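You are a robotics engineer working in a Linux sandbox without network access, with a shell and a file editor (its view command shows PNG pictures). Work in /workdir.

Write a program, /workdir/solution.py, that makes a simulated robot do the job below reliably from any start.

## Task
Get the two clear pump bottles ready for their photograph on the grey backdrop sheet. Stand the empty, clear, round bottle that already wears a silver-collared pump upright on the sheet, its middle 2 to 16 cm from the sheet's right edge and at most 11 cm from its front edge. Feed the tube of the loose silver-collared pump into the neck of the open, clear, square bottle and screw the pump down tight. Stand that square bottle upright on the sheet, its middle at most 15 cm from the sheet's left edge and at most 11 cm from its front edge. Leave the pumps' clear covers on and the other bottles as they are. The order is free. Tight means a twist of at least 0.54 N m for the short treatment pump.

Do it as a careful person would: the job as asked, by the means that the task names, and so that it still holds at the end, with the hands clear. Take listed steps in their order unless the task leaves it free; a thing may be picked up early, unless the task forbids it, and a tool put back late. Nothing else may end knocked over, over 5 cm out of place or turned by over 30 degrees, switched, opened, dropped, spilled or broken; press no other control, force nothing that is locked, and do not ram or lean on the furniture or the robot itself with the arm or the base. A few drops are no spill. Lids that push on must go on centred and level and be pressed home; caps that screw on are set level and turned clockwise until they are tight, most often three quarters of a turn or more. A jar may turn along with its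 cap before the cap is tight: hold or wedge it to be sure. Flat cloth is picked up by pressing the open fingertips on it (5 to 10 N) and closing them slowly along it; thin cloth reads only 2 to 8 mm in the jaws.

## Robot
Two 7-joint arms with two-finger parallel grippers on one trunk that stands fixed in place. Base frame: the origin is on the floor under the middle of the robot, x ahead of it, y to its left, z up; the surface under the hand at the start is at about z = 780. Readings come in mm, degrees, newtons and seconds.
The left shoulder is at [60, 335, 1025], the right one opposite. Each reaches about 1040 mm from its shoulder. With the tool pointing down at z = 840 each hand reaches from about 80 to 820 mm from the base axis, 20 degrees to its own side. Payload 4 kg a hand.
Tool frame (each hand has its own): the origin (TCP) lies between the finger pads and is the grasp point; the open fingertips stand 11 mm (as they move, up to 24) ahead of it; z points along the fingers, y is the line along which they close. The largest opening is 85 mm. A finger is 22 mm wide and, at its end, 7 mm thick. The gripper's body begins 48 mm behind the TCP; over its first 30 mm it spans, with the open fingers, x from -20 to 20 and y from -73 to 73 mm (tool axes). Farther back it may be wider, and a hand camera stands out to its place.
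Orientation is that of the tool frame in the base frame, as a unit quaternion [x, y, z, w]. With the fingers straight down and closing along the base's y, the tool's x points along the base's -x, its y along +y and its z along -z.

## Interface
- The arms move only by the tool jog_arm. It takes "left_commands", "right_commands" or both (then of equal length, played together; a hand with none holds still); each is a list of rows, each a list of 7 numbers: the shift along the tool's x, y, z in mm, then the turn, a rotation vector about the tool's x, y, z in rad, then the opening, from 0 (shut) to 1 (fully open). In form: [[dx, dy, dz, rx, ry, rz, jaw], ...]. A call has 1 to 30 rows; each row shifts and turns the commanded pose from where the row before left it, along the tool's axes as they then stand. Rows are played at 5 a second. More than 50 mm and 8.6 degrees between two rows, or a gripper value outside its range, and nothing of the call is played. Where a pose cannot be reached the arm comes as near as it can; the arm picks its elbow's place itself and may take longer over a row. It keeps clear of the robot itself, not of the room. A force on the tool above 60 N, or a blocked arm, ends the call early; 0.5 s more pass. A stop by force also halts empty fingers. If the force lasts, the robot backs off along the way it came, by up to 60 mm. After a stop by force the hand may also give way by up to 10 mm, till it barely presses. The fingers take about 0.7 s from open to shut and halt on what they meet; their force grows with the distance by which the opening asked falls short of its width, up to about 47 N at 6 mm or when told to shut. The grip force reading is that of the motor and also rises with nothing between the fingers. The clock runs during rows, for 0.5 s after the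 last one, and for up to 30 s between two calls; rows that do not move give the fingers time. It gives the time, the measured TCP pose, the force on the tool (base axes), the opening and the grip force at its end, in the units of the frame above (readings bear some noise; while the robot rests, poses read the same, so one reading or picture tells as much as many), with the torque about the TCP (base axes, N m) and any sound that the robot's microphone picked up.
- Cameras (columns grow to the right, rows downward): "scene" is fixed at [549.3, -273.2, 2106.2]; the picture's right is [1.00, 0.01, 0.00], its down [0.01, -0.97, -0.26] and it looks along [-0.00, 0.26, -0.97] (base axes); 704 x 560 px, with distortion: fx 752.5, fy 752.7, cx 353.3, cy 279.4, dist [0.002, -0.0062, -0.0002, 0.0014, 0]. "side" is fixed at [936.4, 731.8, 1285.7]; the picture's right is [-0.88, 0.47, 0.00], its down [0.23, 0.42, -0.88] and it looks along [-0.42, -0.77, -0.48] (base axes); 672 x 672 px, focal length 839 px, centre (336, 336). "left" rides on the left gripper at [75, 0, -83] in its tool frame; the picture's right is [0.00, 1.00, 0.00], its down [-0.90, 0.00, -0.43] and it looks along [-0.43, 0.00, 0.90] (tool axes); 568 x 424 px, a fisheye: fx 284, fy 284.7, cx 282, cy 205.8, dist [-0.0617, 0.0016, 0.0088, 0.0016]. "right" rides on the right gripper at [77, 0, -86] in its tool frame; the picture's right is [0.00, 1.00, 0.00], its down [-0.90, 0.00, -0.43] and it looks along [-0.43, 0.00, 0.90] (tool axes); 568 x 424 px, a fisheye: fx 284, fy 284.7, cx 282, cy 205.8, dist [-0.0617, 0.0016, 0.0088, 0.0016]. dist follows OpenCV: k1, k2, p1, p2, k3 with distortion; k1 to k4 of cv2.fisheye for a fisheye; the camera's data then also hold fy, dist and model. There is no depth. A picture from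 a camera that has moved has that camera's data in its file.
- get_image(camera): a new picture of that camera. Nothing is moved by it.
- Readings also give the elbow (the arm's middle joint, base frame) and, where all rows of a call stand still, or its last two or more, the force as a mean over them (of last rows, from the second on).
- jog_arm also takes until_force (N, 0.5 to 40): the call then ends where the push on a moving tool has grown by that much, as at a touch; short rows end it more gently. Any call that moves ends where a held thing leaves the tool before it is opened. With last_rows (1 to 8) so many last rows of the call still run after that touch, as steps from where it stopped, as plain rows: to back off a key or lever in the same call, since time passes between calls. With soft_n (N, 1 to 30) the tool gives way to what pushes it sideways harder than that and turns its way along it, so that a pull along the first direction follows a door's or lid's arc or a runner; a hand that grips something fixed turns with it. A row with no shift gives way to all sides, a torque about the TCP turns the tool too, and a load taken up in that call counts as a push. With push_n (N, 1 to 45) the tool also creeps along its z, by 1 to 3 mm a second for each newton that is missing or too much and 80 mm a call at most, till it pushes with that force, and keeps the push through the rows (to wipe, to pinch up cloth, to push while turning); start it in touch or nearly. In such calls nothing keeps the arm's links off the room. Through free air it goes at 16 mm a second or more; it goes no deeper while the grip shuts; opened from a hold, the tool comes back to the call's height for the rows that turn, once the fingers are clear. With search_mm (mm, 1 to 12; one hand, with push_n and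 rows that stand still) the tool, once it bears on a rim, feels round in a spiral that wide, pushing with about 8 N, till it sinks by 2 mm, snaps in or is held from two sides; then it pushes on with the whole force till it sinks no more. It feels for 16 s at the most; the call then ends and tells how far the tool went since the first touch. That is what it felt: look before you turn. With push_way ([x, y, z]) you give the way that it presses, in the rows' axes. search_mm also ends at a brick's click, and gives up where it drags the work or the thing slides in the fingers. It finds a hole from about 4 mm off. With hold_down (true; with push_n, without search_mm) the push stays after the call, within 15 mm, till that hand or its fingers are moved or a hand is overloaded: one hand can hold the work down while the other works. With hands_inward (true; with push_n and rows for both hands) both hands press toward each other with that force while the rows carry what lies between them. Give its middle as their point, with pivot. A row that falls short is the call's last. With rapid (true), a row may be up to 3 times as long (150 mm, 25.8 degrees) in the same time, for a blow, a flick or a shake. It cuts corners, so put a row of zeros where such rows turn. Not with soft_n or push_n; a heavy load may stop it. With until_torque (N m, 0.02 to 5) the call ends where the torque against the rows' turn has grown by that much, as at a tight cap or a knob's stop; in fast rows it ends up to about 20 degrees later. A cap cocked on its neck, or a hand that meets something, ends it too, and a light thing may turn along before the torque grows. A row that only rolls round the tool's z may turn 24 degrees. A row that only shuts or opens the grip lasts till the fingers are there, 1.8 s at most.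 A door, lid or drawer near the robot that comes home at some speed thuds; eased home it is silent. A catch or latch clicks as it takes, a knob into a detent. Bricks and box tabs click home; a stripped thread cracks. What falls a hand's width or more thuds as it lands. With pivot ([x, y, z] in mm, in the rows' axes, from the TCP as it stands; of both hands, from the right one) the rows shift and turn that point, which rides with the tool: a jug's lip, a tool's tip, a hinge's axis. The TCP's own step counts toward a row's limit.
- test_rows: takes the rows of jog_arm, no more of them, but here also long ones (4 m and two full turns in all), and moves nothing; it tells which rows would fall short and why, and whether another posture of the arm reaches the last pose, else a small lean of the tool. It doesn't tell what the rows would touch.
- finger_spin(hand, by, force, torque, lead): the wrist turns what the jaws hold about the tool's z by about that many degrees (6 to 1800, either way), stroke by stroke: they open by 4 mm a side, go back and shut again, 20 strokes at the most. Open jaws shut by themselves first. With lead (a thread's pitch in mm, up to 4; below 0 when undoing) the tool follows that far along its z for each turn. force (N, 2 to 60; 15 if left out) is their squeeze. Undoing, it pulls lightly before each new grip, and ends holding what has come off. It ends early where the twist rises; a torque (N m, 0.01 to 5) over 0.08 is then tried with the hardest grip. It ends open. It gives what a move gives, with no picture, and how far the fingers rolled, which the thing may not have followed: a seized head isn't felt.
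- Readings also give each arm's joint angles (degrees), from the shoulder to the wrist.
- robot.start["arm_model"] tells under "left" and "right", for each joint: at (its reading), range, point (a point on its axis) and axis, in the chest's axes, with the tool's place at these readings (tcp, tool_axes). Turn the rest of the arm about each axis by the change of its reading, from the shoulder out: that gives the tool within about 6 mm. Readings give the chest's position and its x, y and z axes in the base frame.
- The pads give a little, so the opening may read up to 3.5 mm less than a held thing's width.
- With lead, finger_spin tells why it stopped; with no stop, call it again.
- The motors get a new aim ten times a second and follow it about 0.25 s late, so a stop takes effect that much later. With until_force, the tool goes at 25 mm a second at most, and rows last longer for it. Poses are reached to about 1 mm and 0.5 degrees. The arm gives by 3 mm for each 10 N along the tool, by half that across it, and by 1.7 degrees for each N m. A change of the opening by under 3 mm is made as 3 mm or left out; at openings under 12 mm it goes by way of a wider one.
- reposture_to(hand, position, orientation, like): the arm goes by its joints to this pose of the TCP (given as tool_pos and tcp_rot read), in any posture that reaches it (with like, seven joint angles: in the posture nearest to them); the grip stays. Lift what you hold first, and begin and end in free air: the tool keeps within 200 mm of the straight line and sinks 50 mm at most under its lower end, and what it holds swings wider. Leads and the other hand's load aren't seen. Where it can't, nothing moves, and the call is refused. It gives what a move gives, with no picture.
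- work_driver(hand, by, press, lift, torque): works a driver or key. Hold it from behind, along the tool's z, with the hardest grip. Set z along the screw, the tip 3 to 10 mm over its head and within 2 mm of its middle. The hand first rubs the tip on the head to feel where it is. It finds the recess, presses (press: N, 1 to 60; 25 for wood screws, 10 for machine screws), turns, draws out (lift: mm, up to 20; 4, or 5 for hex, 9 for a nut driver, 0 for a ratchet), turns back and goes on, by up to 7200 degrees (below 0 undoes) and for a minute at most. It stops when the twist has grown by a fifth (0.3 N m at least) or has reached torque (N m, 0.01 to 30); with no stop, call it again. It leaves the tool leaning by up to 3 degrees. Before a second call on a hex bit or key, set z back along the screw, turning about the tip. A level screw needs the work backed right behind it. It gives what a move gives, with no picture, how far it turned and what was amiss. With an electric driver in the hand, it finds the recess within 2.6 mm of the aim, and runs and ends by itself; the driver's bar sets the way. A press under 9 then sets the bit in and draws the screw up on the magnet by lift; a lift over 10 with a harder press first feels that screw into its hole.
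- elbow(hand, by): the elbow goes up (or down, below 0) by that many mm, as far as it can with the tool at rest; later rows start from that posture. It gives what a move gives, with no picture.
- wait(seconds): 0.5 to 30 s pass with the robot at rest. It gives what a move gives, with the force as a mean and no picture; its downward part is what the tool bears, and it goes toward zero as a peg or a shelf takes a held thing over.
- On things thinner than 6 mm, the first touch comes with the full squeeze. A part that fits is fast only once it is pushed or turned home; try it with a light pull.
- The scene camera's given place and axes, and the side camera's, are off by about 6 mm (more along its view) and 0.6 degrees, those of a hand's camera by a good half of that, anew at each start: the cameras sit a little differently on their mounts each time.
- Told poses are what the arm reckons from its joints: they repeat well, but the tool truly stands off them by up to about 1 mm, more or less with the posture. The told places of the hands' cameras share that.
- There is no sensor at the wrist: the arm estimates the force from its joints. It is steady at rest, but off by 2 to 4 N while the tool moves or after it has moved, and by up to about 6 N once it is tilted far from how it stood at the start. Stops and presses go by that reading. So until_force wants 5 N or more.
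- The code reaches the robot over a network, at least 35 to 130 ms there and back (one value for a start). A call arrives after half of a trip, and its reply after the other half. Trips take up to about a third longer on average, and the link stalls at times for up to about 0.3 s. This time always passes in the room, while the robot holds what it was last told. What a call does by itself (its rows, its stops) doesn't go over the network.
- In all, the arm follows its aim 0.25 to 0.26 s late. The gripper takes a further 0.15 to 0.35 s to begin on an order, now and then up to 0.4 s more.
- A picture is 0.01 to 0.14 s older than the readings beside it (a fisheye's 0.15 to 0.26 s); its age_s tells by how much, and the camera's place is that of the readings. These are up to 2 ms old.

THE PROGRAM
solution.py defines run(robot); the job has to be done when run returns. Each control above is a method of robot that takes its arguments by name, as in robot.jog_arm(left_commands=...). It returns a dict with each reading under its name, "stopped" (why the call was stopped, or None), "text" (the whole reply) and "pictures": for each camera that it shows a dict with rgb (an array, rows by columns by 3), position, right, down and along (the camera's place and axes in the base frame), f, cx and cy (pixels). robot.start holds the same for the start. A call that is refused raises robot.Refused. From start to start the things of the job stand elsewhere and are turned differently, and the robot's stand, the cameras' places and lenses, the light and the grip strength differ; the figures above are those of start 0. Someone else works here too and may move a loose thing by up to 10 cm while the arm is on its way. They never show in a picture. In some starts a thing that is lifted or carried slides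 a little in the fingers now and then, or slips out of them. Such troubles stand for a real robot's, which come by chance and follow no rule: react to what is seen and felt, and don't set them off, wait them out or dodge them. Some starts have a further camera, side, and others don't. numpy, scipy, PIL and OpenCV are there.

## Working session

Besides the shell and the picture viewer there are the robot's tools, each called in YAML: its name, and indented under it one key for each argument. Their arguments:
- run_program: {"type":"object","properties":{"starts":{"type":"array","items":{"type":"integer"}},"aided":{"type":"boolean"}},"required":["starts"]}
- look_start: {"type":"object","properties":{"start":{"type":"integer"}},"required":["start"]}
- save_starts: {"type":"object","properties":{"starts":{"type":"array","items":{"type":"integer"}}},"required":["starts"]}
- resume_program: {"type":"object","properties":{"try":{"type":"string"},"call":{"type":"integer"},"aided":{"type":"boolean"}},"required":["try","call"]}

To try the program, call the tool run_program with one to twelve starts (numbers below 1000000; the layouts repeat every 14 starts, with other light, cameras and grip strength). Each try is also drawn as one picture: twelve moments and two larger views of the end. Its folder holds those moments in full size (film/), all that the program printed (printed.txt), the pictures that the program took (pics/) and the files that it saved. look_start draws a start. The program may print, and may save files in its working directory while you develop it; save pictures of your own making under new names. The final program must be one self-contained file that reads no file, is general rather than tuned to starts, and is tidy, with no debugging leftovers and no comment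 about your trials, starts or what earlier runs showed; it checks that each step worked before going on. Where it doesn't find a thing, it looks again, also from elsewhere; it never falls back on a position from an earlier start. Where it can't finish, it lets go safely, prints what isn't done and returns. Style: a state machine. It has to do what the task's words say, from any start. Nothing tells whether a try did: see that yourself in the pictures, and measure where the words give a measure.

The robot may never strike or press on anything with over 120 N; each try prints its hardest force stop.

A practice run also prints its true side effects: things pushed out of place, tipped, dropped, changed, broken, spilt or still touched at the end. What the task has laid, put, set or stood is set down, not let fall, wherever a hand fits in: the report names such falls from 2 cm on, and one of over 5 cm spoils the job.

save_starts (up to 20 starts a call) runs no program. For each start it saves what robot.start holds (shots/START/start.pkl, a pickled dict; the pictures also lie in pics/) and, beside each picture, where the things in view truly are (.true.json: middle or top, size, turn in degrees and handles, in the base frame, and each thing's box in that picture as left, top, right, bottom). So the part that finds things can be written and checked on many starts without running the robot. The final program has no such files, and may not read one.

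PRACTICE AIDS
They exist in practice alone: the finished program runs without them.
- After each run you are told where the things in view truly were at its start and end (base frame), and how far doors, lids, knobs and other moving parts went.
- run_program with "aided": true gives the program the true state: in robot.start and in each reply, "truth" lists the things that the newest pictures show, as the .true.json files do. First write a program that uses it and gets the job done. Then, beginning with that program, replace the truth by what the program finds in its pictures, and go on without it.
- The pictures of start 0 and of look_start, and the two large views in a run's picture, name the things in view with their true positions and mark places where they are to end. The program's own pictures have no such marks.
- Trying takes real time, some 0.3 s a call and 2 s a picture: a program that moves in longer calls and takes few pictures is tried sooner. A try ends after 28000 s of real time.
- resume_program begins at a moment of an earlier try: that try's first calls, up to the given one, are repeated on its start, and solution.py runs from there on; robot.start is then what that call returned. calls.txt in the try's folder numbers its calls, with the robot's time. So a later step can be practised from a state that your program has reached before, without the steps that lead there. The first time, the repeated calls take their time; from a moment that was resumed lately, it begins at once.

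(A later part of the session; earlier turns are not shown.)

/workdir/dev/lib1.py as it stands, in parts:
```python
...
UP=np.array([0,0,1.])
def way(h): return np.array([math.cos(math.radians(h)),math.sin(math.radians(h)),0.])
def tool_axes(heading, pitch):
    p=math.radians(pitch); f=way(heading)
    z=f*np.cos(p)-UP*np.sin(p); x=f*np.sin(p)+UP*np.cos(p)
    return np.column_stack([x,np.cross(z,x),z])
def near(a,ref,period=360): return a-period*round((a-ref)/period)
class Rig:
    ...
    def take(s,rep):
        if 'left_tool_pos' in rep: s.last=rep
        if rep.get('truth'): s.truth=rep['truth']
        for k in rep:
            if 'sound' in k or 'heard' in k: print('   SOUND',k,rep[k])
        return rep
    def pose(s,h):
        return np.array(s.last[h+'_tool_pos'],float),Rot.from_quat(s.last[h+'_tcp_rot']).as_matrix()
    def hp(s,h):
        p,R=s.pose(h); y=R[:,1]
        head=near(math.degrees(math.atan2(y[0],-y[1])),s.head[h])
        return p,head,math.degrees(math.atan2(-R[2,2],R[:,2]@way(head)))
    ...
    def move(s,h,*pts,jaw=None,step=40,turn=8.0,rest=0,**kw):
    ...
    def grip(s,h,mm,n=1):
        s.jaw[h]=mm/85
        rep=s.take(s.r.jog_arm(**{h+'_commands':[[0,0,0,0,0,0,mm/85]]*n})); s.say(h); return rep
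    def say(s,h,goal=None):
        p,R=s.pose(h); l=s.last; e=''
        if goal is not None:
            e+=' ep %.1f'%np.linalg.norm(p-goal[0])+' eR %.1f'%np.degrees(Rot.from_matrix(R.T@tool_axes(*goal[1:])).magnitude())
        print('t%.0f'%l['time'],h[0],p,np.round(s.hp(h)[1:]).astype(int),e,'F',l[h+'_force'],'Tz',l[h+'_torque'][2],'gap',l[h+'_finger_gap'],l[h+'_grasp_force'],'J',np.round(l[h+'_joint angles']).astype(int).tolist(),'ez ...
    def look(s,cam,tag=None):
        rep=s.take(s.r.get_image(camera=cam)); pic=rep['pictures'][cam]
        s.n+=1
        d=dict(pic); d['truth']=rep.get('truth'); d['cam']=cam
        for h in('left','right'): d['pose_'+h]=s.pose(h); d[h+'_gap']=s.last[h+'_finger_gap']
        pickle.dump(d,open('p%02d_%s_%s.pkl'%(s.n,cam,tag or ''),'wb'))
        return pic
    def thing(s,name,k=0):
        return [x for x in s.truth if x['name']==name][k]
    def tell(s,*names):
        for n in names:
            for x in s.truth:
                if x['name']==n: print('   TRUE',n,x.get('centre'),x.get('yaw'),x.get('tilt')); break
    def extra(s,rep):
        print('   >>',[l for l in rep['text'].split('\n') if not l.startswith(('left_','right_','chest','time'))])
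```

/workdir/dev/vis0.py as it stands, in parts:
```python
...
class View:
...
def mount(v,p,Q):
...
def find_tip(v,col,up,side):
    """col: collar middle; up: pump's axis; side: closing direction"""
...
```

resume_program:
  try: "007_start0"
  call: 47
  aided: true

```text
start 0: the program ran to its end; ended at 159 s after 47 calls; force stops 0; side effects: square clear is still touched; pump square is still touched; picture: runs/008_start0/film.png
truly, at the start (base frame, mm): round bottle middle [758.0, -34.0, 799.0], turned 103.0 degrees; backdrop's right end top [718.0, -165.0, 780.0], turned -90.0 degrees; square bottle middle [567.0, 110.0, 838.0], turned 72.0 degrees; backdrop's left end top [718.0, 268.0, 780.0], turned -90.0 degrees; overcap middle [487.0, -121.0, 794.0], turned -89.0 degrees; clear square bottle pump head middle [485.0, -121.0, 794.0], slid to -0.0 (shut 0.0, open 5.0); short treatment pump middle [553.0, -121.0, 794.0], turned -89.0 degrees; round bottle middle [717.0, 111.0, 799.0], turned 2.0 degrees
truly, at the end (base frame, mm): round bottle middle [758.0, -34.0, 799.0], turned 103.0 degrees; backdrop's right end top [718.0, -165.0, 780.0], turned -90.0 degrees; square bottle middle [562.0, 38.0, 838.0], turned 108.0 degrees; backdrop's left end top [718.0, 268.0, 780.0], turned -90.0 degrees; clear square bottle pump head middle [563.0, 38.0, 916.0], slid to -0.0 (shut 0.0, open 5.0); overcap middle [563.0, 38.0, 914.0], turned -44.0 degrees; short treatment pump middle [562.0, 38.0, 848.0], turned -44.0 degrees; round bottle middle [717.0, 111.0, 799.0], turned 2.0 degrees; round bottle middle [755.0, 111.0, 799.0], turned 2.0 degrees; round bottle middle [793.0, 112.0, 799.0], turned 1.0 degrees; treatment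 pump middle [768.0, -31.0, 799.0], turned 103.0 degrees; round bottle middle [830.0, 114.0, 799.0], turned -179.0 degrees; clear round bottle pump head middle [839.0, -15.0, 799.0], slid to -0.0 (shut 0.0, open 5.0); overcap middle [837.0, -16.0, 799.0], turned 103.0 degrees; slim bottle middle [795.0, 410.0, 854.0], turned -90.0 degrees
truly, parts that move: clear square bottle pump head slides from 0 (shut) to 5 (open) mm: -0 at the start, -0 to -0 on the way, -0 at the end; clear lotion sample bottle pump head slides from 0 (shut) to 5 (open) mm: -0 at the start, -0 to -0 on the way, -0 at the end; clear round bottle pump head slides from 0 (shut) to 5 (open) mm: -0 at the start, -0 to -0 on the way, -0 at the end
Tr 0.07 Tl 0.4 Fz 1.3 17.0 849.0 109.0 None
5 head -83.8 Tr -0.05 Tl 0.72 Fz -1.1 13.0 849.0 109.0 None
6 head -87.9 Tr 0.05 Tl 0.71 Fz -0.5 9.0 849.0 109.0 None
7 head -91.9 Tr 0.09 Tl 0.85 Fz 0.1 5.0 849.0 109.0 None
8 head -95.7 Tr 0.17 Tl 0.79 Fz 0.1 1.0 849.0 109.0 None
9 head -100.0 Tr 0.2 Tl 0.69 Fz 0.6 -3.0 849.0 109.0 None
10 head -104.0 Tr 0.08 Tl 0.69 Fz 0.0 -7.0 848.0 109.0 None
11 head -107.8 Tr 0.03 Tl 0.6 Fz -0.9 -11.0 849.0 109.0 None
12 head -111.9 Tr -0.04 Tl 0.63 Fz -0.6 -15.0 848.0 109.0 None
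13 head -115.7 Tr 0.15 Tl 0.49 Fz -0.1 -18.0 848.0 109.0 None
14 head -119.2 Tr 0.29 Tl 0.42 Fz 0.1 -22.0 848.0 109.0 None
15 head -123.3 Tr 0.49 Tl 0.2 Fz 0.1 -26.0 848.0 109.0 None
16 head -127.1 Tr 0.43 Tl 0.09 Fz 0.9 -28.0 849.0 109.0 None
17 head -130.8 Tr 0.48 Tl -0.1 Fz -1.0 -29.0 848.0 108.0 None
18 head -134.7 Tr 0.66 Tl -0.28 Fz -0.6 -32.0 848.0 108.0 None
19 head -138.4 Tr 0.71 Tl -0.29 Fz -0.7 -34.0 848.0 108.0 None
20 head -142.4 Tr 0.84 Tl -0.36 Fz -0.3 -37.0 849.0 108.0 None
21 head -146.0 Tr 1.01 Tl -0.44 Fz 0.2 -39.0 848.0 108.0 None
22 head -150.2 Tr 1.08 Tl -0.32 Fz -1.1 -43.0 848.0 108.0 None
23 head -154.0 Tr 1.09 Tl -0.31 Fz 0.2 -46.0 849.0 108.0 None
24 head -158.3 Tr 0.85 Tl -0.17 Fz 0.7 -45.0 848.0 108.0 None
25 head -162.5 Tr 0.78 Tl -0.03 Fz -0.7 -45.0 848.0 108.0 None
26 head -166.6 Tr 0.67 Tl -0.09 Fz -0.3 -45.0 848.0 108.0 None
27 head -171.1 Tr 0.62 Tl 0.09 Fz -0.6 -45.0 848.0 108.0 None
28 head -171.6 Tr 0.4 Tl 0.27 Fz -1.3 -44.0 848.0 108.0 None
29 head -171.6 Tr 0.33 Tl 0.3 Fz -1.4 -44.0 848.0 108.0 None
30 head -171.6 Tr 0.36 Tl 0.3 Fz -1.5 -44.0 848.0 108.0 None
31 head -171.7 Tr 0.33 Tl 0.31 Fz -1.6 -44.0 848.0 108.0 None
32 head -171.7 Tr 0.34 Tl 0.31 Fz -1.5 -44.0 848.0 108.0 None
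33 head -171.7 Tr 0.32 Tl 0.32 Fz -1.5 -44.0 848.0 108.0 None
34 head -171.7 Tr 0.35 Tl 0.33 Fz -1.6 -44.0 848.0 108.0 None
35 head -171.7 Tr 0.33 Tl 0.33 Fz -1.5 -44.0 848.0 108.0 None
36 head -171.7 Tr 0.31 Tl 0.34 Fz -1.5 -44.0 848.0 108.0 None
37 head -171.7 Tr 0.32 Tl 0.34 Fz -1.5 -44.0 848.0 108.0 None
38 head -171.7 Tr 0.32 Tl 0.35 Fz -1.4 -44.0 848.0 108.0 None
39 head -171.7 Tr 0.3 Tl 0.36 Fz -1.5 -44.0 848.0 108.0 None
40 head -171.7 Tr 0.31 Tl 0.36 Fz -1.5 -44.0 848.0 108.0 None
41 head -171.7 Tr 0.27 Tl 0.37 Fz -1.4 -44.0 848.0 108.0 None
42 head -171.9 Tr 0.36 Tl 0.25 Fz -1.2 -44.0 848.0 108.0 None
43 head -171.9 Tr 0.33 Tl 0.26 Fz -1.3 -44.0 848.0 108.0 None
44 head -171.9 Tr 0.34 Tl 0.26 Fz -1.3 -44.0 848.0 108.0 None
```

```bash
cd /workdir/dev; cat > e6.py <<'EOF'
def wrist_dist(h,p,hd,pt): return np.linalg.norm(p-309.5*tool_axes(hd,pt)[:,2]-[60,335 if h=='left' else -335,1025])
def run(robot):
    try: job(robot)
    except Exception as e: print('FAILED',repr(e))
def job(robot):
    g=Rig(robot); Z=780.; P='short treatment pump'; S='square bottle'; B='round bottle'
    def foot(n): c=np.array(g.thing(n)['centre']); c[2]=Z; return c
    def inhand(h,n):
        p,R=g.pose(h); t=g.thing(n); print('   INHAND',n,np.round(R.T@(np.array(t['centre'])-p),1),t['yaw'],t['tilt'])
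    GL=np.array(g.thing("backdrop's left end")['top']); GR=np.array(g.thing("backdrop's right end")['top'])
    M={h:mount(View(robot.start['pictures'][h]),*g.pose(h)) for h in('left','right')}; print('mount',M); g.tell(S,P,B)
    g.move('right',([400,-380,1050],150,90)); g.move('left',([380,400,1050],-150,90)); g.look('scene','survey'); g.look('left','survey'); g.look('right','survey')
    HL=-70; c=foot(S)
    g.move('left',(c+77*way(-90)+170*UP+[6,-5,0],-90,90)); g.look('left','top'); g.tell(S); c=foot(S); hd=near(g.thing(S)['yaw'],HL,90)
    def side(c,hd,back=0,up=0): return (c-(5+back)*way(hd)+(55+up)*UP,hd,10)
    W=np.array([GL[0]-155,30,Z])
    g.move('left',(c+150*UP,hd,90),jaw=60); g.look('left','pretop'); g.tell(S); c=foot(S);hd=near(g.thing(S)['yaw'],hd,90)
    g.move('left',(c+150*UP,hd),(c+88*UP,)); g.grip('left',0); g.look('left','topheld'); inhand('left',S)
    g.move('left',(c+93*UP,),(W+93*UP,HL),step=20); inhand('left',S); g.move('left',(W+86*UP,),until_force=5); g.grip('left',60); g.tell(S); W=foot(S)
    g.move('left',(W+160*UP,),(W-70*way(HL)+170*UP,HL,60),side(W,HL,50,15)); g.look('left','pre')
    g.move('left',side(W,HL)); g.grip('left',0); g.look('left','held'); g.tell(S)
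    def pump():
        pm=g.thing(P); top=near(pm['yaw']-90,180); return top,np.array(pm['centre'])+44*way(top)
    top,col=pump()
    g.move('right',(col+47*way(top+180)+110*UP,top,90),jaw=60); g.look('right','pump'); g.tell(P); top,col=pump()
    R=tool_axes(top,110); gp=col-R[:,2]*(807-793.5)/-R[2,2]
    g.move('right',(gp-50*R[:,2],top,110)); g.look('right','prepump'); g.tell(P); g.move('right',(gp,)); g.grip('right',0); g.look('right','gotpump'); inhand('right',P)
    off=R.T@(col-gp); HR=HL+100; Q=tool_axes(HR,20)
    at=lambda c,h:(c+h*UP-Q@off,HR,20)
    g.move('right',(gp+60*UP,)); inhand('right',P); g.move('right',(W-120*way(90)+250*UP,HR+20,20)); inhand('right',P)
    g.move('right',at(W,116+106.5+12),rest=2); g.look('left','tip'); inhand('right',P); N=foot(S)
    p,T=g.pose('right'); v=View(g.look('right','tip'),T@M['right']); tip,D,sc=find_tip(v,p+T@off,T@Q.T@UP,T[:,1]); print('tip',tip,D,sc)
    e=(tip-(p+T@off))*[1,1,0]
    g.move('right',at(N-e,116+106.5+5),rest=2)
    g.move('right',at(N-e,116+90),at(N,116+12+5),until_force=6); g.look('left','in'); g.look('right','in'); g.tell(P,S); W=N; inhand('right',P)
    if g.pose('right')[0][2]>960 or g.last['right_finger_gap']<20: return
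    rep=g.take(robot.jog_arm(right_commands=[[0,0,0,0,0,0,0]]*3,push_n=8,search_mm=4,push_way=[float(x) for x in Q.T@-UP])); g.say('right'); g.extra(rep); g.look('left','down'); g.tell(P,S)
    g.grip('right',50); g.look('left','free'); g.tell(P,S,'overcap')
    p,_,_=g.hp('right')
    g.move('right',(p-50*Q[:,2],),(W+200*UP-50*way(HR),HR+30,60),(W+185*UP,HR+90,90)); g.look('right','over'); g.look('left','over'); g.tell(P)
    g.move('right',(W+132*UP,),jaw=48); g.grip('right',0); g.tell(P,S)
    for i in range(3):
        rep=g.take(robot.finger_spin(hand='right',by=1080,force=25,torque=0.7,lead=3.2)); g.say('right'); g.extra(rep); g.tell(P,S)
        if 'twist' in rep['text']: break
    g.head['right']=g.last['right_joint angles'][6]+40
    g.move('right',(W+200*UP,),(W+[-60,-200,250],40,90)); g.look('left','tight'); inhand('left',S)
    G=GL+[-10,8,0]
    g.move('left',side(W,HL,0,10),side(W+[0,200,0],-55,0,10),step=25); inhand('left',S); g.move('left',side(G,-40,0,10),step=25); inhand('left',S); g.look('left','carried')
    g.move('left',side(G,-40,0,-4),until_force=5,step=3); g.grip('left',70); g.move('left',side(G,-40,70,5)); g.look('left','placed'); g.tell(S)
    g.move('left',([400,400,1050],-60,80))
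    def rnd():
        rb=g.thing(B); top=near(rb['yaw']-90,20); return top,np.array(rb['centre'])+10*way(top)
    def pick(c,top,pt):
        R=tool_axes(top,pt); return c-R[:,2]*(807-799)/-R[2,2],R
    top,c=rnd()
    for pt in range(90,20,-5):
        gp,R=pick(c,top,pt)
        if wrist_dist('right',gp,top,pt)<700: break
    g.move('right',(c-50*way(top)+130*UP,top,50),jaw=65); g.look('right','round'); g.tell(B); top,c=rnd(); gp,R=pick(c,top,pt)
    g.move('right',(gp-60*R[:,2],top,pt)); g.look('right','preround'); g.tell(B); g.move('right',(gp,)); g.grip('right',0); g.look('right','gotround'); inhand('right',B)
    L=np.array([GL[0]-55-120,-150,799]); lp,_=pick(L,20,pt)
    g.move('right',(gp+10*UP,),(lp+10*UP,20),step=25); inhand('right',B); g.move('right',(lp-3*UP,),until_force=5,step=3); g.grip('right',65); g.tell(B)
    g.move('right',(L+60*way(200)+110*UP,20,90)); g.look('right','round2'); g.tell(B); top,c=rnd(); gp,R=pick(c,top,110); off=R.T@(c-gp)
    g.move('right',(gp-50*R[:,2],top,110),(gp,)); g.grip('right',0); g.look('right','gotround2'); inhand('right',B)
    G=GR+[-10,-5,0]; Q=tool_axes(45,20); at=lambda c,h:(c+(72.5+h)*UP-Q@off,45,20)
    g.move('right',(gp+70*UP,)); inhand('right',B); g.move('right',at(G-40*way(45),30)); inhand('right',B); g.move('right',at(G,12)); g.look('right','upround'); inhand('right',B)
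    g.move('right',at(G,-5),until_force=5,step=3); g.grip('right',70); g.move('right',at(G-70*way(45),15)); g.look('right','placed'); g.tell(B)
    g.move('right',([400,-380,1050],60,80)); g.look('scene','end')
EOF
cat lib1.py vis0.py e6.py > ../solution.py
```

```text
(no output)
```

run_program:
  starts: [1,3,8]
  aided: true

```text
start 1: the program ran to its end; ended at 46 s after 36 calls; force stops 0; side effects: square clear is still touched; pump square is still touched; picture: runs/009_start1/film.png
truly, at the start (base frame, mm): round bottle middle [758.0, -84.0, 799.0], turned 103.0 degrees; backdrop's right end top [718.0, -215.0, 780.0], turned -90.0 degrees; square bottle middle [573.0, 49.0, 838.0], turned 141.0 degrees; backdrop's left end top [718.0, 218.0, 780.0], turned -90.0 degrees; overcap middle [487.0, -154.0, 793.0], turned -90.0 degrees; clear square bottle pump head middle [485.0, -154.0, 793.0], slid to -0.0 (shut 0.0, open 5.0); short treatment pump middle [553.0, -154.0, 793.0], turned -90.0 degrees; round bottle middle [717.0, 61.0, 799.0], turned 2.0 degrees; round bottle middle [755.0, 61.0, 799.0], turned 2.0 degrees
truly, at the end (base frame, mm): round bottle middle [758.0, -84.0, 799.0], turned 103.0 degrees; backdrop's right end top [718.0, -215.0, 780.0], turned -90.0 degrees; square bottle middle [563.0, 29.0, 838.0], turned 110.0 degrees; backdrop's left end top [718.0, 218.0, 780.0], turned -90.0 degrees; short treatment pump middle [558.0, 25.0, 957.0], turned 105.0 degrees; clear square bottle pump head middle [558.0, 25.0, 1025.0], slid to -0.0 (shut 0.0, open 5.0); overcap middle [558.0, 25.0, 1024.0], turned 105.0 degrees; round bottle middle [717.0, 61.0, 799.0], turned 2.0 degrees; round bottle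 middle [755.0, 61.0, 799.0], turned 2.0 degrees; round bottle middle [793.0, 62.0, 799.0], turned 1.0 degrees; round bottle middle [830.0, 64.0, 799.0], turned -179.0 degrees; treatment pump middle [768.0, -81.0, 799.0], turned 103.0 degrees; clear round bottle pump head middle [839.0, -65.0, 799.0], slid to -0.0 (shut 0.0, open 5.0); overcap middle [837.0, -66.0, 799.0], turned 103.0 degrees; slim bottle middle [795.0, 360.0, 854.0], turned -90.0 degrees
truly, parts that move: clear square bottle pump head slides from 0 (shut) to 5 (open) mm: -0 at the start, -0 to -0 on the way, -0 at the end; brown slim bottle pump head slides from 0 (shut) to 5 (open) mm: -0 at the start, -0 to -0 on the way, -0 at the end; clear round bottle pump head slides from 0 (shut) to 5 (open) mm: -0 at the start, -0 to -0 on the way, -0 at the end
 865.5] [-70  90]  F [-0.6, 0.2, -0.7] Tz 0.04 gap 60.5 0.2 J [26, 47, -9, 69, 8, 64, 34] ez 1311 
   TRUE square bottle [563.0, 29.0, 838.0] 110.0 0
t23 l [544.5  80.5 851.2] [-70  10]  ep 1.3 eR 0.5 F [-0.6, -0.3, 1.4] Tz -0.05 gap 60.5 0.0 J [-50, 100, -73, 114, -9, 2, 116] ez 956 
t25 l [561.8  34.6 834.4] [-70  10]  ep 1.2 eR 0.4 F [-1.9, 0.7, 1.6] Tz 0.07 gap 60.5 0.1 J [-42, 103, -74, 110, -8, -1, 116] ez 935 
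t27 l [561.6  34.6 835.3] [-70  10]  F [-1.1, 0.4, 0.6] Tz -0.02 gap 36.5 42.6 J [-43, 103, -74, 110, -8, 0, 116] ez 934 
   TRUE square bottle [563.0, 29.0, 838.0] 110.0 0
t30 r [ 555.7 -156.5  903.1] [180  90]  ep 2.5 eR 0.4 F [0.2, 0.0, -0.2] Tz -0.02 gap 60.5 0.0 J [-11, 51, -60, 81, 44, 74, 127] ez 1295 
   TRUE short treatment pump [553.0, -154.0, 793.0] -90.0 90
t32 r [ 487.2 -152.9  853.3] [180 110]  ep 1.1 eR 0.2 F [-0.6, -1.2, -0.7] Tz 0.02 gap 60.5 0.0 J [-4, 35, -45, 117, 67, 38, 92] ez 1373 
   TRUE short treatment pump [553.0, -154.0, 793.0] -90.0 90
t34 r [ 504.8 -154.5  806.5] [180 110]  ep 0.9 eR 0.4 F [-0.1, -0.2, -0.7] Tz 0.03 gap 60.5 0.0 J [1, 41, -39, 117, 77, 35, 84] ez 1346 
t35 r [ 504.1 -154.1  806.6] [180 110]  F [0.0, -0.3, -0.8] Tz -0.05 gap 26.2 42.7 J [1, 41, -39, 117, 77, 35, 84] ez 1346 
   INHAND short treatment pump [-41.3  -0.9  29.5] -90.0 90
t36 r [ 504.8 -154.5  867.2] [180 110]  ep 1.1 eR 0.3 F [-0.2, -1.5, -0.1] Tz 0.08 gap 26.2 42.6 J [-6, 35, -47, 114, 62, 40, 98] ez 1373 
   INHAND short treatment pump [-40.9  -0.6  28.8] -90.0 90
t41 r [ 563.1  -91.3 1029.4] [50 20]  ep 0.7 eR 0.3 F [-2.0, -2.3, -0.5] Tz -0.16 gap 26.2 43.0 J [-46, 57, -83, 126, -19, -21, 77] ez 1257 
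   INHAND short treatment pump [-39.7   0.1  29.2] 125.0 1
t42 r [ 551.4   22.7 1020.6] [30 20]  ep 1.3 eR 0.4 F [-0.1, -2.0, 0.1] Tz 0.07 gap 26.2 42.5 J [-4, 46, -68, 127, -36, -64, 54] ez 1323 
   INHAND short treatment pump [-40.1  -0.2  29.1] 105.0 1
tip [568.49853869  34.49361325 912.73366916] [-7. -1.] 1.0942486077547073
t44 r [ 545.4   17.5 1011.4] [30 20]  ep 1.2 eR 0.1 F [-1.4, -2.1, 0.9] Tz 0.06 gap 26.2 43.0 J [-4, 46, -67, 129, -35, -66, 53] ez 1319 
t46 r [ 545.5   17.8 1005.1] [30 20]  ep 87.5 eR 0.4 F [-1.0, -1.4, -0.4] Tz -0.04 gap 26.2 43.1 J [-3, 47, -66, 130, -33, -68, 52] ez 1314 stopped in row 1 (right hand): the force on the tool changed by as muc
   TRUE short treatment pump [558.0, 25.0, 957.0] 105.0 0
   TRUE square bottle [563.0, 29.0, 838.0] 110.0 0
   INHAND short treatment pump [-40.4  -0.2  29.8] 105.0 0

start 3: the program ran to its end; ended at 159 s after 81 calls; force stops 0; side effects: none; picture: runs/009_start3/film.png
truly, at the start (base frame, mm): round bottle middle [808.0, -134.0, 799.0], turned 103.0 degrees; backdrop's right end top [768.0, -265.0, 780.0], turned -90.0 degrees; square bottle middle [611.0, 15.0, 838.0], turned 99.0 degrees; backdrop's left end top [768.0, 168.0, 780.0], turned -90.0 degrees; overcap middle [537.0, -221.0, 794.0], turned -89.0 degrees; clear square bottle pump head middle [535.0, -221.0, 794.0], slid to -0.0 (shut 0.0, open 5.0); short treatment pump middle [603.0, -221.0, 794.0], turned -89.0 degrees
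truly, at the end (base frame, mm): round bottle middle [758.0, -270.0, 843.0], turned 57.0 degrees; backdrop's right end top [768.0, -265.0, 780.0], turned -90.0 degrees; square bottle middle [759.0, 176.0, 838.0], turned 140.0 degrees; backdrop's left end top [768.0, 168.0, 780.0], turned -90.0 degrees; overcap middle [758.0, -270.0, 923.0], turned 57.0 degrees; clear round bottle pump head middle [758.0, -270.0, 925.0], slid to -0.0 (shut 0.0, open 5.0); treatment pump middle [758.0, -270.0, 853.0], turned 57.0 degrees; overcap middle [759.0, 176.0, 915.0], turned -110.0 degrees; clear square bottle pump head middle [759.0, 176.0, 917.0], slid to -0.0 (shut 0.0, open 5.0)
truly, parts that move: clear square bottle pump head slides from 0 (shut) to 5 (open) mm: -0 at the start, -0 to -0 on the way, -0 at the end; clear round bottle pump head slides from 0 (shut) to 5 (open) mm: -0 at the start, -0 to -0 on the way, -0 at the end; brown slim bottle pump head slides from 0 (shut) to 5 (open) mm: -0 at the start, -0 to -0 on the way, -0 at the end; clear lotion sample bottle pump head slides from 0 (shut) to 5 (open) mm: -0 at the start, -0 to -0 on the way, -0 at the end; scale tare key slides from 0 (shut) to 2 (open) mm: -0 at the start, -0 to -0 on the way, -0 at the end
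0]  ep 1.3 eR 0.1 F [0.1, -0.2, 3.3] Tz 0.21 gap 64.8 0.2 J [17, 64, 6, 46, -6, 50, 1] ez 1206 
t134 r [ 814.6 -132.4  806.9] [13 70]  F [-0.4, -0.3, 4.2] Tz 0.16 gap 35.5 40.5 J [17, 64, 6, 46, -6, 50, 1] ez 1206 
   INHAND round bottle [-8.2  0.3  5.4] 103.0 90
t136 r [ 590.  -150.8  816.5] [20 70]  ep 0.6 eR 0.2 F [1.5, -0.5, 1.6] Tz 0.1 gap 35.5 40.1 J [19, 38, 1, 104, -5, 18, 6] ez 1354 
   INHAND round bottle [-9.2  1.   5.7] 110.0 90
t138 r [ 590.6 -150.7  807.1] [20 70]  ep 3.1 eR 0.3 F [0.1, 0.2, 2.7] Tz 0.09 gap 35.5 40.2 J [19, 39, 2, 104, -4, 17, 6] ez 1350 stopped in row 5 (right hand): the force on the tool changed by as muc
t140 r [ 590.5 -150.7  807.1] [20 70]  F [0.3, 0.3, 2.4] Tz 0.09 gap 65.5 0.0 J [19, 39, 2, 104, -4, 17, 6] ez 1350 
   TRUE round bottle [585.0, -154.0, 798.0] 110.0 90
t142 r [ 536.4 -170.6  907.9] [20 90]  ep 1.1 eR 0.1 F [1.6, 0.5, 2.5] Tz -0.13 gap 65.5 0.1 J [21, 33, 4, 87, -2, 60, 4] ez 1377 
   TRUE round bottle [585.0, -154.0, 798.0] 110.0 90
t144 r [ 597.4 -149.6  806.7] [ 20 110]  ep 0.7 eR 0.2 F [1.6, -0.2, 2.5] Tz -0.25 gap 65.5 0.0 J [20, 64, 4, 47, -3, 89, 3] ez 1210 
t145 r [ 597.  -149.7  805.9] [ 20 110]  F [1.8, -0.9, 2.3] Tz -0.31 gap 35.5 41.7 J [20, 64, 4, 47, -3, 89, 3] ez 1210 
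   INHAND round bottle [-9.6  0.9 11.9] 110.0 90
t146 r [ 597.4 -150.5  876. ] [ 20 110]  ep 1.0 eR 0.5 F [2.0, -1.0, 1.0] Tz -0.26 gap 35.5 41.5 J [20, 60, 4, 42, -3, 98, 3] ez 1234 
   INHAND round bottle [-10.    0.   11.1] 111.0 90
t149 r [ 723.8 -303.9  887.1] [44 20]  ep 1.7 eR 0.7 F [-1.2, -1.2, 0.7] Tz 0.15 gap 35.5 42.1 J [-58, 82, -72, 96, 4, 8, 83] ez 1089 
   INHAND round bottle [-9.4 -1.4 12.5] 56.0 1
t151 r [ 751.6 -275.9  867. ] [45 20]  ep 0.9 eR 0.5 F [-1.2, -2.4, 2.1] Tz 0.23 gap 35.5 41.4 J [-52, 85, -71, 91, 4, 7, 83] ez 1070 
   INHAND round bottle [-9.2 -0.9 12.6] 57.0 1
t153 r [ 751.9 -276.   856.5] [45 20]  ep 6.1 eR 0.4 F [-1.3, -1.1, 2.1] Tz 0.49 gap 35.5 41.5 J [-52, 86, -71, 91, 5, 7, 84] ez 1060 stopped in row 6 (right hand): the force on the tool changed by as muc
t154 r [ 751.9 -276.   856.4] [45 20]  F [-1.3, -1.3, 1.2] Tz 0.5 gap 70.3 0.1 J [-52, 86, -71, 91, 5, 7, 84] ez 1060 
t156 r [ 704.3 -323.9  869.7] [45 20]  ep 2.0 eR 0.3 F [-2.4, -2.9, 3.1] Tz 0.29 gap 70.3 0.1 J [-61, 85, -72, 97, 6, 10, 84] ez 1070 
   TRUE round bottle [758.0, -270.0, 843.0] 57.0 0
t159 r [ 398.8 -380.8 1050.6] [60 80]  ep 1.6 eR 0.2 F [0.6, 0.2, 1.3] Tz -0.1 gap 70.3 0.1 J [-77, 12, -70, 102, 2, 70, 67] ez 1438

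start 8: the program ran to its end; ended at 154 s after 81 calls; force stops 0; side effects: none; picture: runs/009_start8/film.png
truly, at the start (base frame, mm): round bottle middle [708.0, -134.0, 799.0], turned 103.0 degrees; backdrop's right end top [668.0, -265.0, 780.0], turned -90.0 degrees; square bottle middle [503.0, 6.0, 838.0], turned 121.0 degrees; backdrop's left end top [668.0, 168.0, 780.0], turned -90.0 degrees; overcap middle [437.0, -221.0, 794.0], turned -89.0 degrees; clear square bottle pump head middle [435.0, -221.0, 794.0], slid to -0.0 (shut 0.0, open 5.0); round bottle middle [667.0, 11.0, 799.0], turned 2.0 degrees; short treatment pump middle [503.0, -221.0, 794.0], turned -89.0 degrees; round bottle middle [705.0, 11.0, 799.0], turned 2.0 degrees; round bottle middle [743.0, 12.0, 799.0], turned 1.0 degrees; round bottle middle [780.0, 14.0, 799.0], turned -179.0 degrees; slim bottle middle [745.0, 310.0, 854.0], turned -90.0 degrees; treatment pump middle [718.0, -131.0, 799.0], turned 103.0 degrees; slim bottle middle [735.0, 375.0, 854.0], turned -90.0 degrees
truly, at the end (base frame, mm): round bottle middle [654.0, -275.0, 843.0], turned 56.0 degrees; backdrop's right end top [668.0, -265.0, 780.0], turned -90.0 degrees; square bottle middle [659.0, 174.0, 838.0], turned 140.0 degrees; backdrop's left end top [668.0, 168.0, 780.0], turned -90.0 degrees; overcap middle [654.0, -275.0, 924.0], turned 56.0 degrees; clear round bottle pump head middle [653.0, -275.0, 925.0], slid to -0.0 (shut 0.0, open 5.0); treatment pump middle [654.0, -275.0, 853.0], turned 56.0 degrees; overcap middle [740.0, 445.0, 946.0], turned -90.0 degrees; brown slim bottle pump head middle [740.0, 445.0, 948.0], slid to -0.0 (shut 0.0, open 5.0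); medium treatment pump middle [740.0, 445.0, 864.0], turned -90.0 degrees; overcap middle [659.0, 174.0, 915.0], turned -112.0 degrees; clear square bottle pump head middle [659.0, 175.0, 917.0], slid to -0.0 (shut 0.0, open 5.0); short treatment pump middle [659.0, 174.0, 849.0], turned -112.0 degrees; slim bottle middle [735.0, 375.0, 854.0], turned -90.0 degrees; slim bottle middle [740.0, 445.0, 854.0], turned -90.0 degrees; slim bottle middle [745.0, 310.0, 854.0], turned -90.0 degrees
truly, parts that move: clear square bottle pump head slides from 0 (shut) to 5 (open) mm: -0 at the start, -0 to -0 on the way, -0 at the end; clear lotion sample bottle pump head slides from 0 (shut) to 5 (open) mm: -0 at the start, -0 to -0 on the way, -0 at the end; brown slim bottle pump head slides from 0 (shut) to 5 (open) mm: -0 at the start, -0 to -0 on the way, -0 at the end; clear round bottle pump head slides from 0 (shut) to 5 (open) mm: -0 at the start, -0 to -0 on the way, -0 at the end
-0.8, 0.3] Tz 0.01 gap 65.2 0.1 J [19, 65, 8, 40, -8, 75, -1] ez 1199 
t132 r [ 717.5 -131.5  807.7] [13 90]  F [-0.9, -1.1, 0.6] Tz 0.04 gap 35.2 53.6 J [19, 65, 8, 40, -8, 75, -1] ez 1199 
   INHAND round bottle [-9.6 -0.7  8.7] 103.0 90
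t135 r [ 492.6 -149.8  816.8] [20 90]  ep 0.5 eR 0.2 F [0.7, -0.7, 0.7] Tz 0.05 gap 35.2 53.2 J [26, 37, 5, 100, -5, 42, 2] ez 1359 
   INHAND round bottle [-8.9 -0.9  8.7] 110.0 90
t136 r [ 493.3 -150.5  806.9] [20 90]  ep 3.0 eR 0.1 F [0.4, -0.6, 1.3] Tz 0.11 gap 35.2 52.7 J [26, 38, 5, 101, -5, 41, 2] ez 1354 stopped in row 5 (right hand): the force on the tool changed by as muc
t138 r [ 493.3 -150.5  806.9] [20 90]  F [0.5, -0.8, 1.5] Tz 0.1 gap 64.8 0.1 J [26, 38, 5, 101, -5, 41, 2] ez 1354 
   TRUE round bottle [484.0, -153.0, 798.0] 110.0 90
t139 r [ 435.9 -170.6  909.3] [20 90]  ep 0.8 eR 0.2 F [0.3, 0.3, -1.2] Tz -0.08 gap 64.8 0.0 J [27, 22, 6, 106, -3, 52, 0] ez 1413 
   TRUE round bottle [484.0, -153.0, 798.0] 110.0 90
t141 r [ 496.7 -148.5  806.6] [ 20 110]  ep 0.8 eR 0.2 F [0.4, -1.1, 0.1] Tz 0.0 gap 64.8 0.0 J [25, 51, 5, 76, -4, 73, 1] ez 1287 
t142 r [ 496.7 -148.2  806.2] [ 20 110]  F [0.4, -1.5, 1.6] Tz 0.01 gap 35.2 53.0 J [25, 51, 5, 76, -4, 73, 1] ez 1287 
   INHAND round bottle [-9.6 -0.8 12.3] 110.0 90
t143 r [ 496.  -149.   876.2] [ 20 110]  ep 0.5 eR 0.0 F [0.5, -1.6, 0.4] Tz -0.12 gap 35.2 52.5 J [25, 46, 5, 73, -4, 82, 1] ez 1317 
   INHAND round bottle [-9.9 -0.7 12.4] 110.0 90
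t146 r [ 623.9 -304.   885.2] [45 20]  ep 0.3 eR 0.2 F [-1.6, 2.5, -0.9] Tz -0.64 gap 35.2 52.6 J [-68, 82, -72, 114, 11, 0, 79] ez 1090 
   INHAND round bottle [-11.4   0.1   7.2] 57.0 1
t147 r [ 652.2 -275.3  865.9] [45 20]  ep 1.6 eR 0.2 F [-1.2, 0.9, -0.4] Tz -0.3 gap 35.2 53.0 J [-62, 84, -70, 111, 11, -3, 79] ez 1075 
   INHAND round bottle [-11.1  -0.3   7.1] 56.0 1
t149 r [ 653.1 -275.8  856.1] [45 20]  ep 5.7 eR 0.2 F [-0.3, 2.4, -0.4] Tz -0.38 gap 35.2 52.3 J [-62, 85, -70, 111, 12, -4, 79] ez 1065 stopped in row 6 (right hand): the force on the tool changed by as muc
t151 r [ 653.  -275.7  856.1] [45 20]  F [-0.3, 2.5, -1.1] Tz -0.38 gap 70.0 0.0 J [-62, 85, -70, 111, 12, -4, 79] ez 1065 
t152 r [ 602.6 -325.5  870.3] [45 20]  ep 0.4 eR 0.4 F [-0.3, 2.9, -2.2] Tz -0.44 gap 70.0 0.0 J [-72, 84, -71, 116, 14, 2, 80] ez 1078 
   TRUE round bottle [654.0, -275.0, 843.0] 56.0 0
t154 r [ 400.2 -380.9 1050.7] [60 80]  ep 1.2 eR 0.3 F [1.5, -1.8, -0.9] Tz -0.02 gap 69.6 0.0 J [-80, 16, -78, 101, 7, 71, 61] ez 1431
```

```bash
cd /workdir; ls; ls dev runs; cat dev/lib1.py
```

```text
dev
pics
runs
shots
solution.py
start0
dev:
calib.py
calib2.py
cam.py
e1.py
e2.py
e3.py
e4.py
e5.py
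e6.py
lib0.py
lib1.py
mont.py
planecal.py
show.py
vis0.py

runs:
003_start0
004_start6
005_start0
006_start0
007_start0
008_start0
009_start1
009_start3
009_start8
import math, pickle, time
import numpy as np, cv2
from scipy.spatial.transform import Rotation as Rot
UP=np.array([0,0,1.])
def way(h): return np.array([math.cos(math.radians(h)),math.sin(math.radians(h)),0.])
def tool_axes(heading, pitch):
    p=math.radians(pitch); f=way(heading)
    z=f*np.cos(p)-UP*np.sin(p); x=f*np.sin(p)+UP*np.cos(p)
    return np.column_stack([x,np.cross(z,x),z])
def near(a,ref,period=360): return a-period*round((a-ref)/period)
class Rig:
    def __init__(s,robot):
        s.r=robot; s.last=robot.start; s.jaw={h:min(1,robot.start[h+'_finger_gap']/85) for h in('left','right')}; s.n=0
        s.truth=robot.start.get('truth'); s.head={'left':-180,'right':180}
    def take(s,rep):
        if 'left_tool_pos' in rep: s.last=rep
        if rep.get('truth'): s.truth=rep['truth']
        for k in rep:
            if 'sound' in k or 'heard' in k: print('   SOUND',k,rep[k])
        return rep
    def pose(s,h):
        return np.array(s.last[h+'_tool_pos'],float),Rot.from_quat(s.last[h+'_tcp_rot']).as_matrix()
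    def hp(s,h):
        p,R=s.pose(h); y=R[:,1]
        head=near(math.degrees(math.atan2(y[0],-y[1])),s.head[h])
        return p,head,math.degrees(math.atan2(-R[2,2],R[:,2]@way(head)))
    def rows(s,h,pts,jaw=None,step=40,turn=8.0):
        p,R=s.pose(h); _,a,b=s.hp(h); rows=[]
        jaw=s.jaw[h] if jaw is None else jaw/85
        for w in pts:
            q=p if w[0] is None else np.asarray(w[0],float); a2=w[1] if len(w)>1 else a; b2=w[2] if len(w)>2 else b
            n=max(1,math.ceil(np.linalg.norm(q-p)/step),math.ceil(math.hypot(a2-a,b2-b)/turn))
            for i in range(1,n+1):
                Q=tool_axes(a+(a2-a)*i/n,b+(b2-b)*i/n)
                rows.append([*map(float,R.T@(q-p)/n),*map(float,Rot.from_matrix(R.T@Q).as_rotvec()),float(jaw)]); R=Q
            p,a,b=q,a2,b2
        return rows,(p,a,b)
    def move(s,h,*pts,jaw=None,step=40,turn=8.0,rest=0,**kw):
        rows,goal=s.rows(h,pts,jaw,step,turn); s.jaw[h]=rows[-1][6]
        rows+=[[0,0,0,0,0,0,s.jaw[h]]]*rest
        for i in range(0,len(rows),30):
            rep=s.take(s.r.jog_arm(**{h+'_commands':rows[i:i+30]},**kw))
            if rep['stopped']: break
        s.head[h]=goal[1]; s.say(h,goal)
        if not rep['stopped'] and not kw and np.linalg.norm(s.pose(h)[0]-goal[0])>8: raise RuntimeError('short')
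        return rep
    def grip(s,h,mm,n=1):
        s.jaw[h]=mm/85
        rep=s.take(s.r.jog_arm(**{h+'_commands':[[0,0,0,0,0,0,mm/85]]*n})); s.say(h); return rep
    def say(s,h,goal=None):
        p,R=s.pose(h); l=s.last; e=''
        if goal is not None:
            e+=' ep %.1f'%np.linalg.norm(p-goal[0])+' eR %.1f'%np.degrees(Rot.from_matrix(R.T@tool_axes(*goal[1:])).magnitude())
        print('t%.0f'%l['time'],h[0],p,np.round(s.hp(h)[1:]).astype(int),e,'F',l[h+'_force'],'Tz',l[h+'_torque'][2],'gap',l[h+'_finger_gap'],l[h+'_grasp_force'],'J',np.round(l[h+'_joint angles']).astype(int).tolist(),'ez',int(l[h+'_elbow'][2]),(l['stopped'] or '')[:70])
    def look(s,cam,tag=None):
        rep=s.take(s.r.get_image(camera=cam)); pic=rep['pictures'][cam]
        s.n+=1
        d=dict(pic); d['truth']=rep.get('truth'); d['cam']=cam
        for h in('left','right'): d['pose_'+h]=s.pose(h); d[h+'_gap']=s.last[h+'_finger_gap']
        pickle.dump(d,open('p%02d_%s_%s.pkl'%(s.n,cam,tag or ''),'wb'))
        return pic
    def thing(s,name,k=0):
        return [x for x in s.truth if x['name']==name][k]
    def tell(s,*names):
        for n in names:
            for x in s.truth:
                if x['name']==n: print('   TRUE',n,x.get('centre'),x.get('yaw'),x.get('tilt')); break
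    def extra(s,rep):
        print('   >>',[l for l in rep['text'].split('\n') if not l.startswith(('left_','right_','chest','time'))])
```

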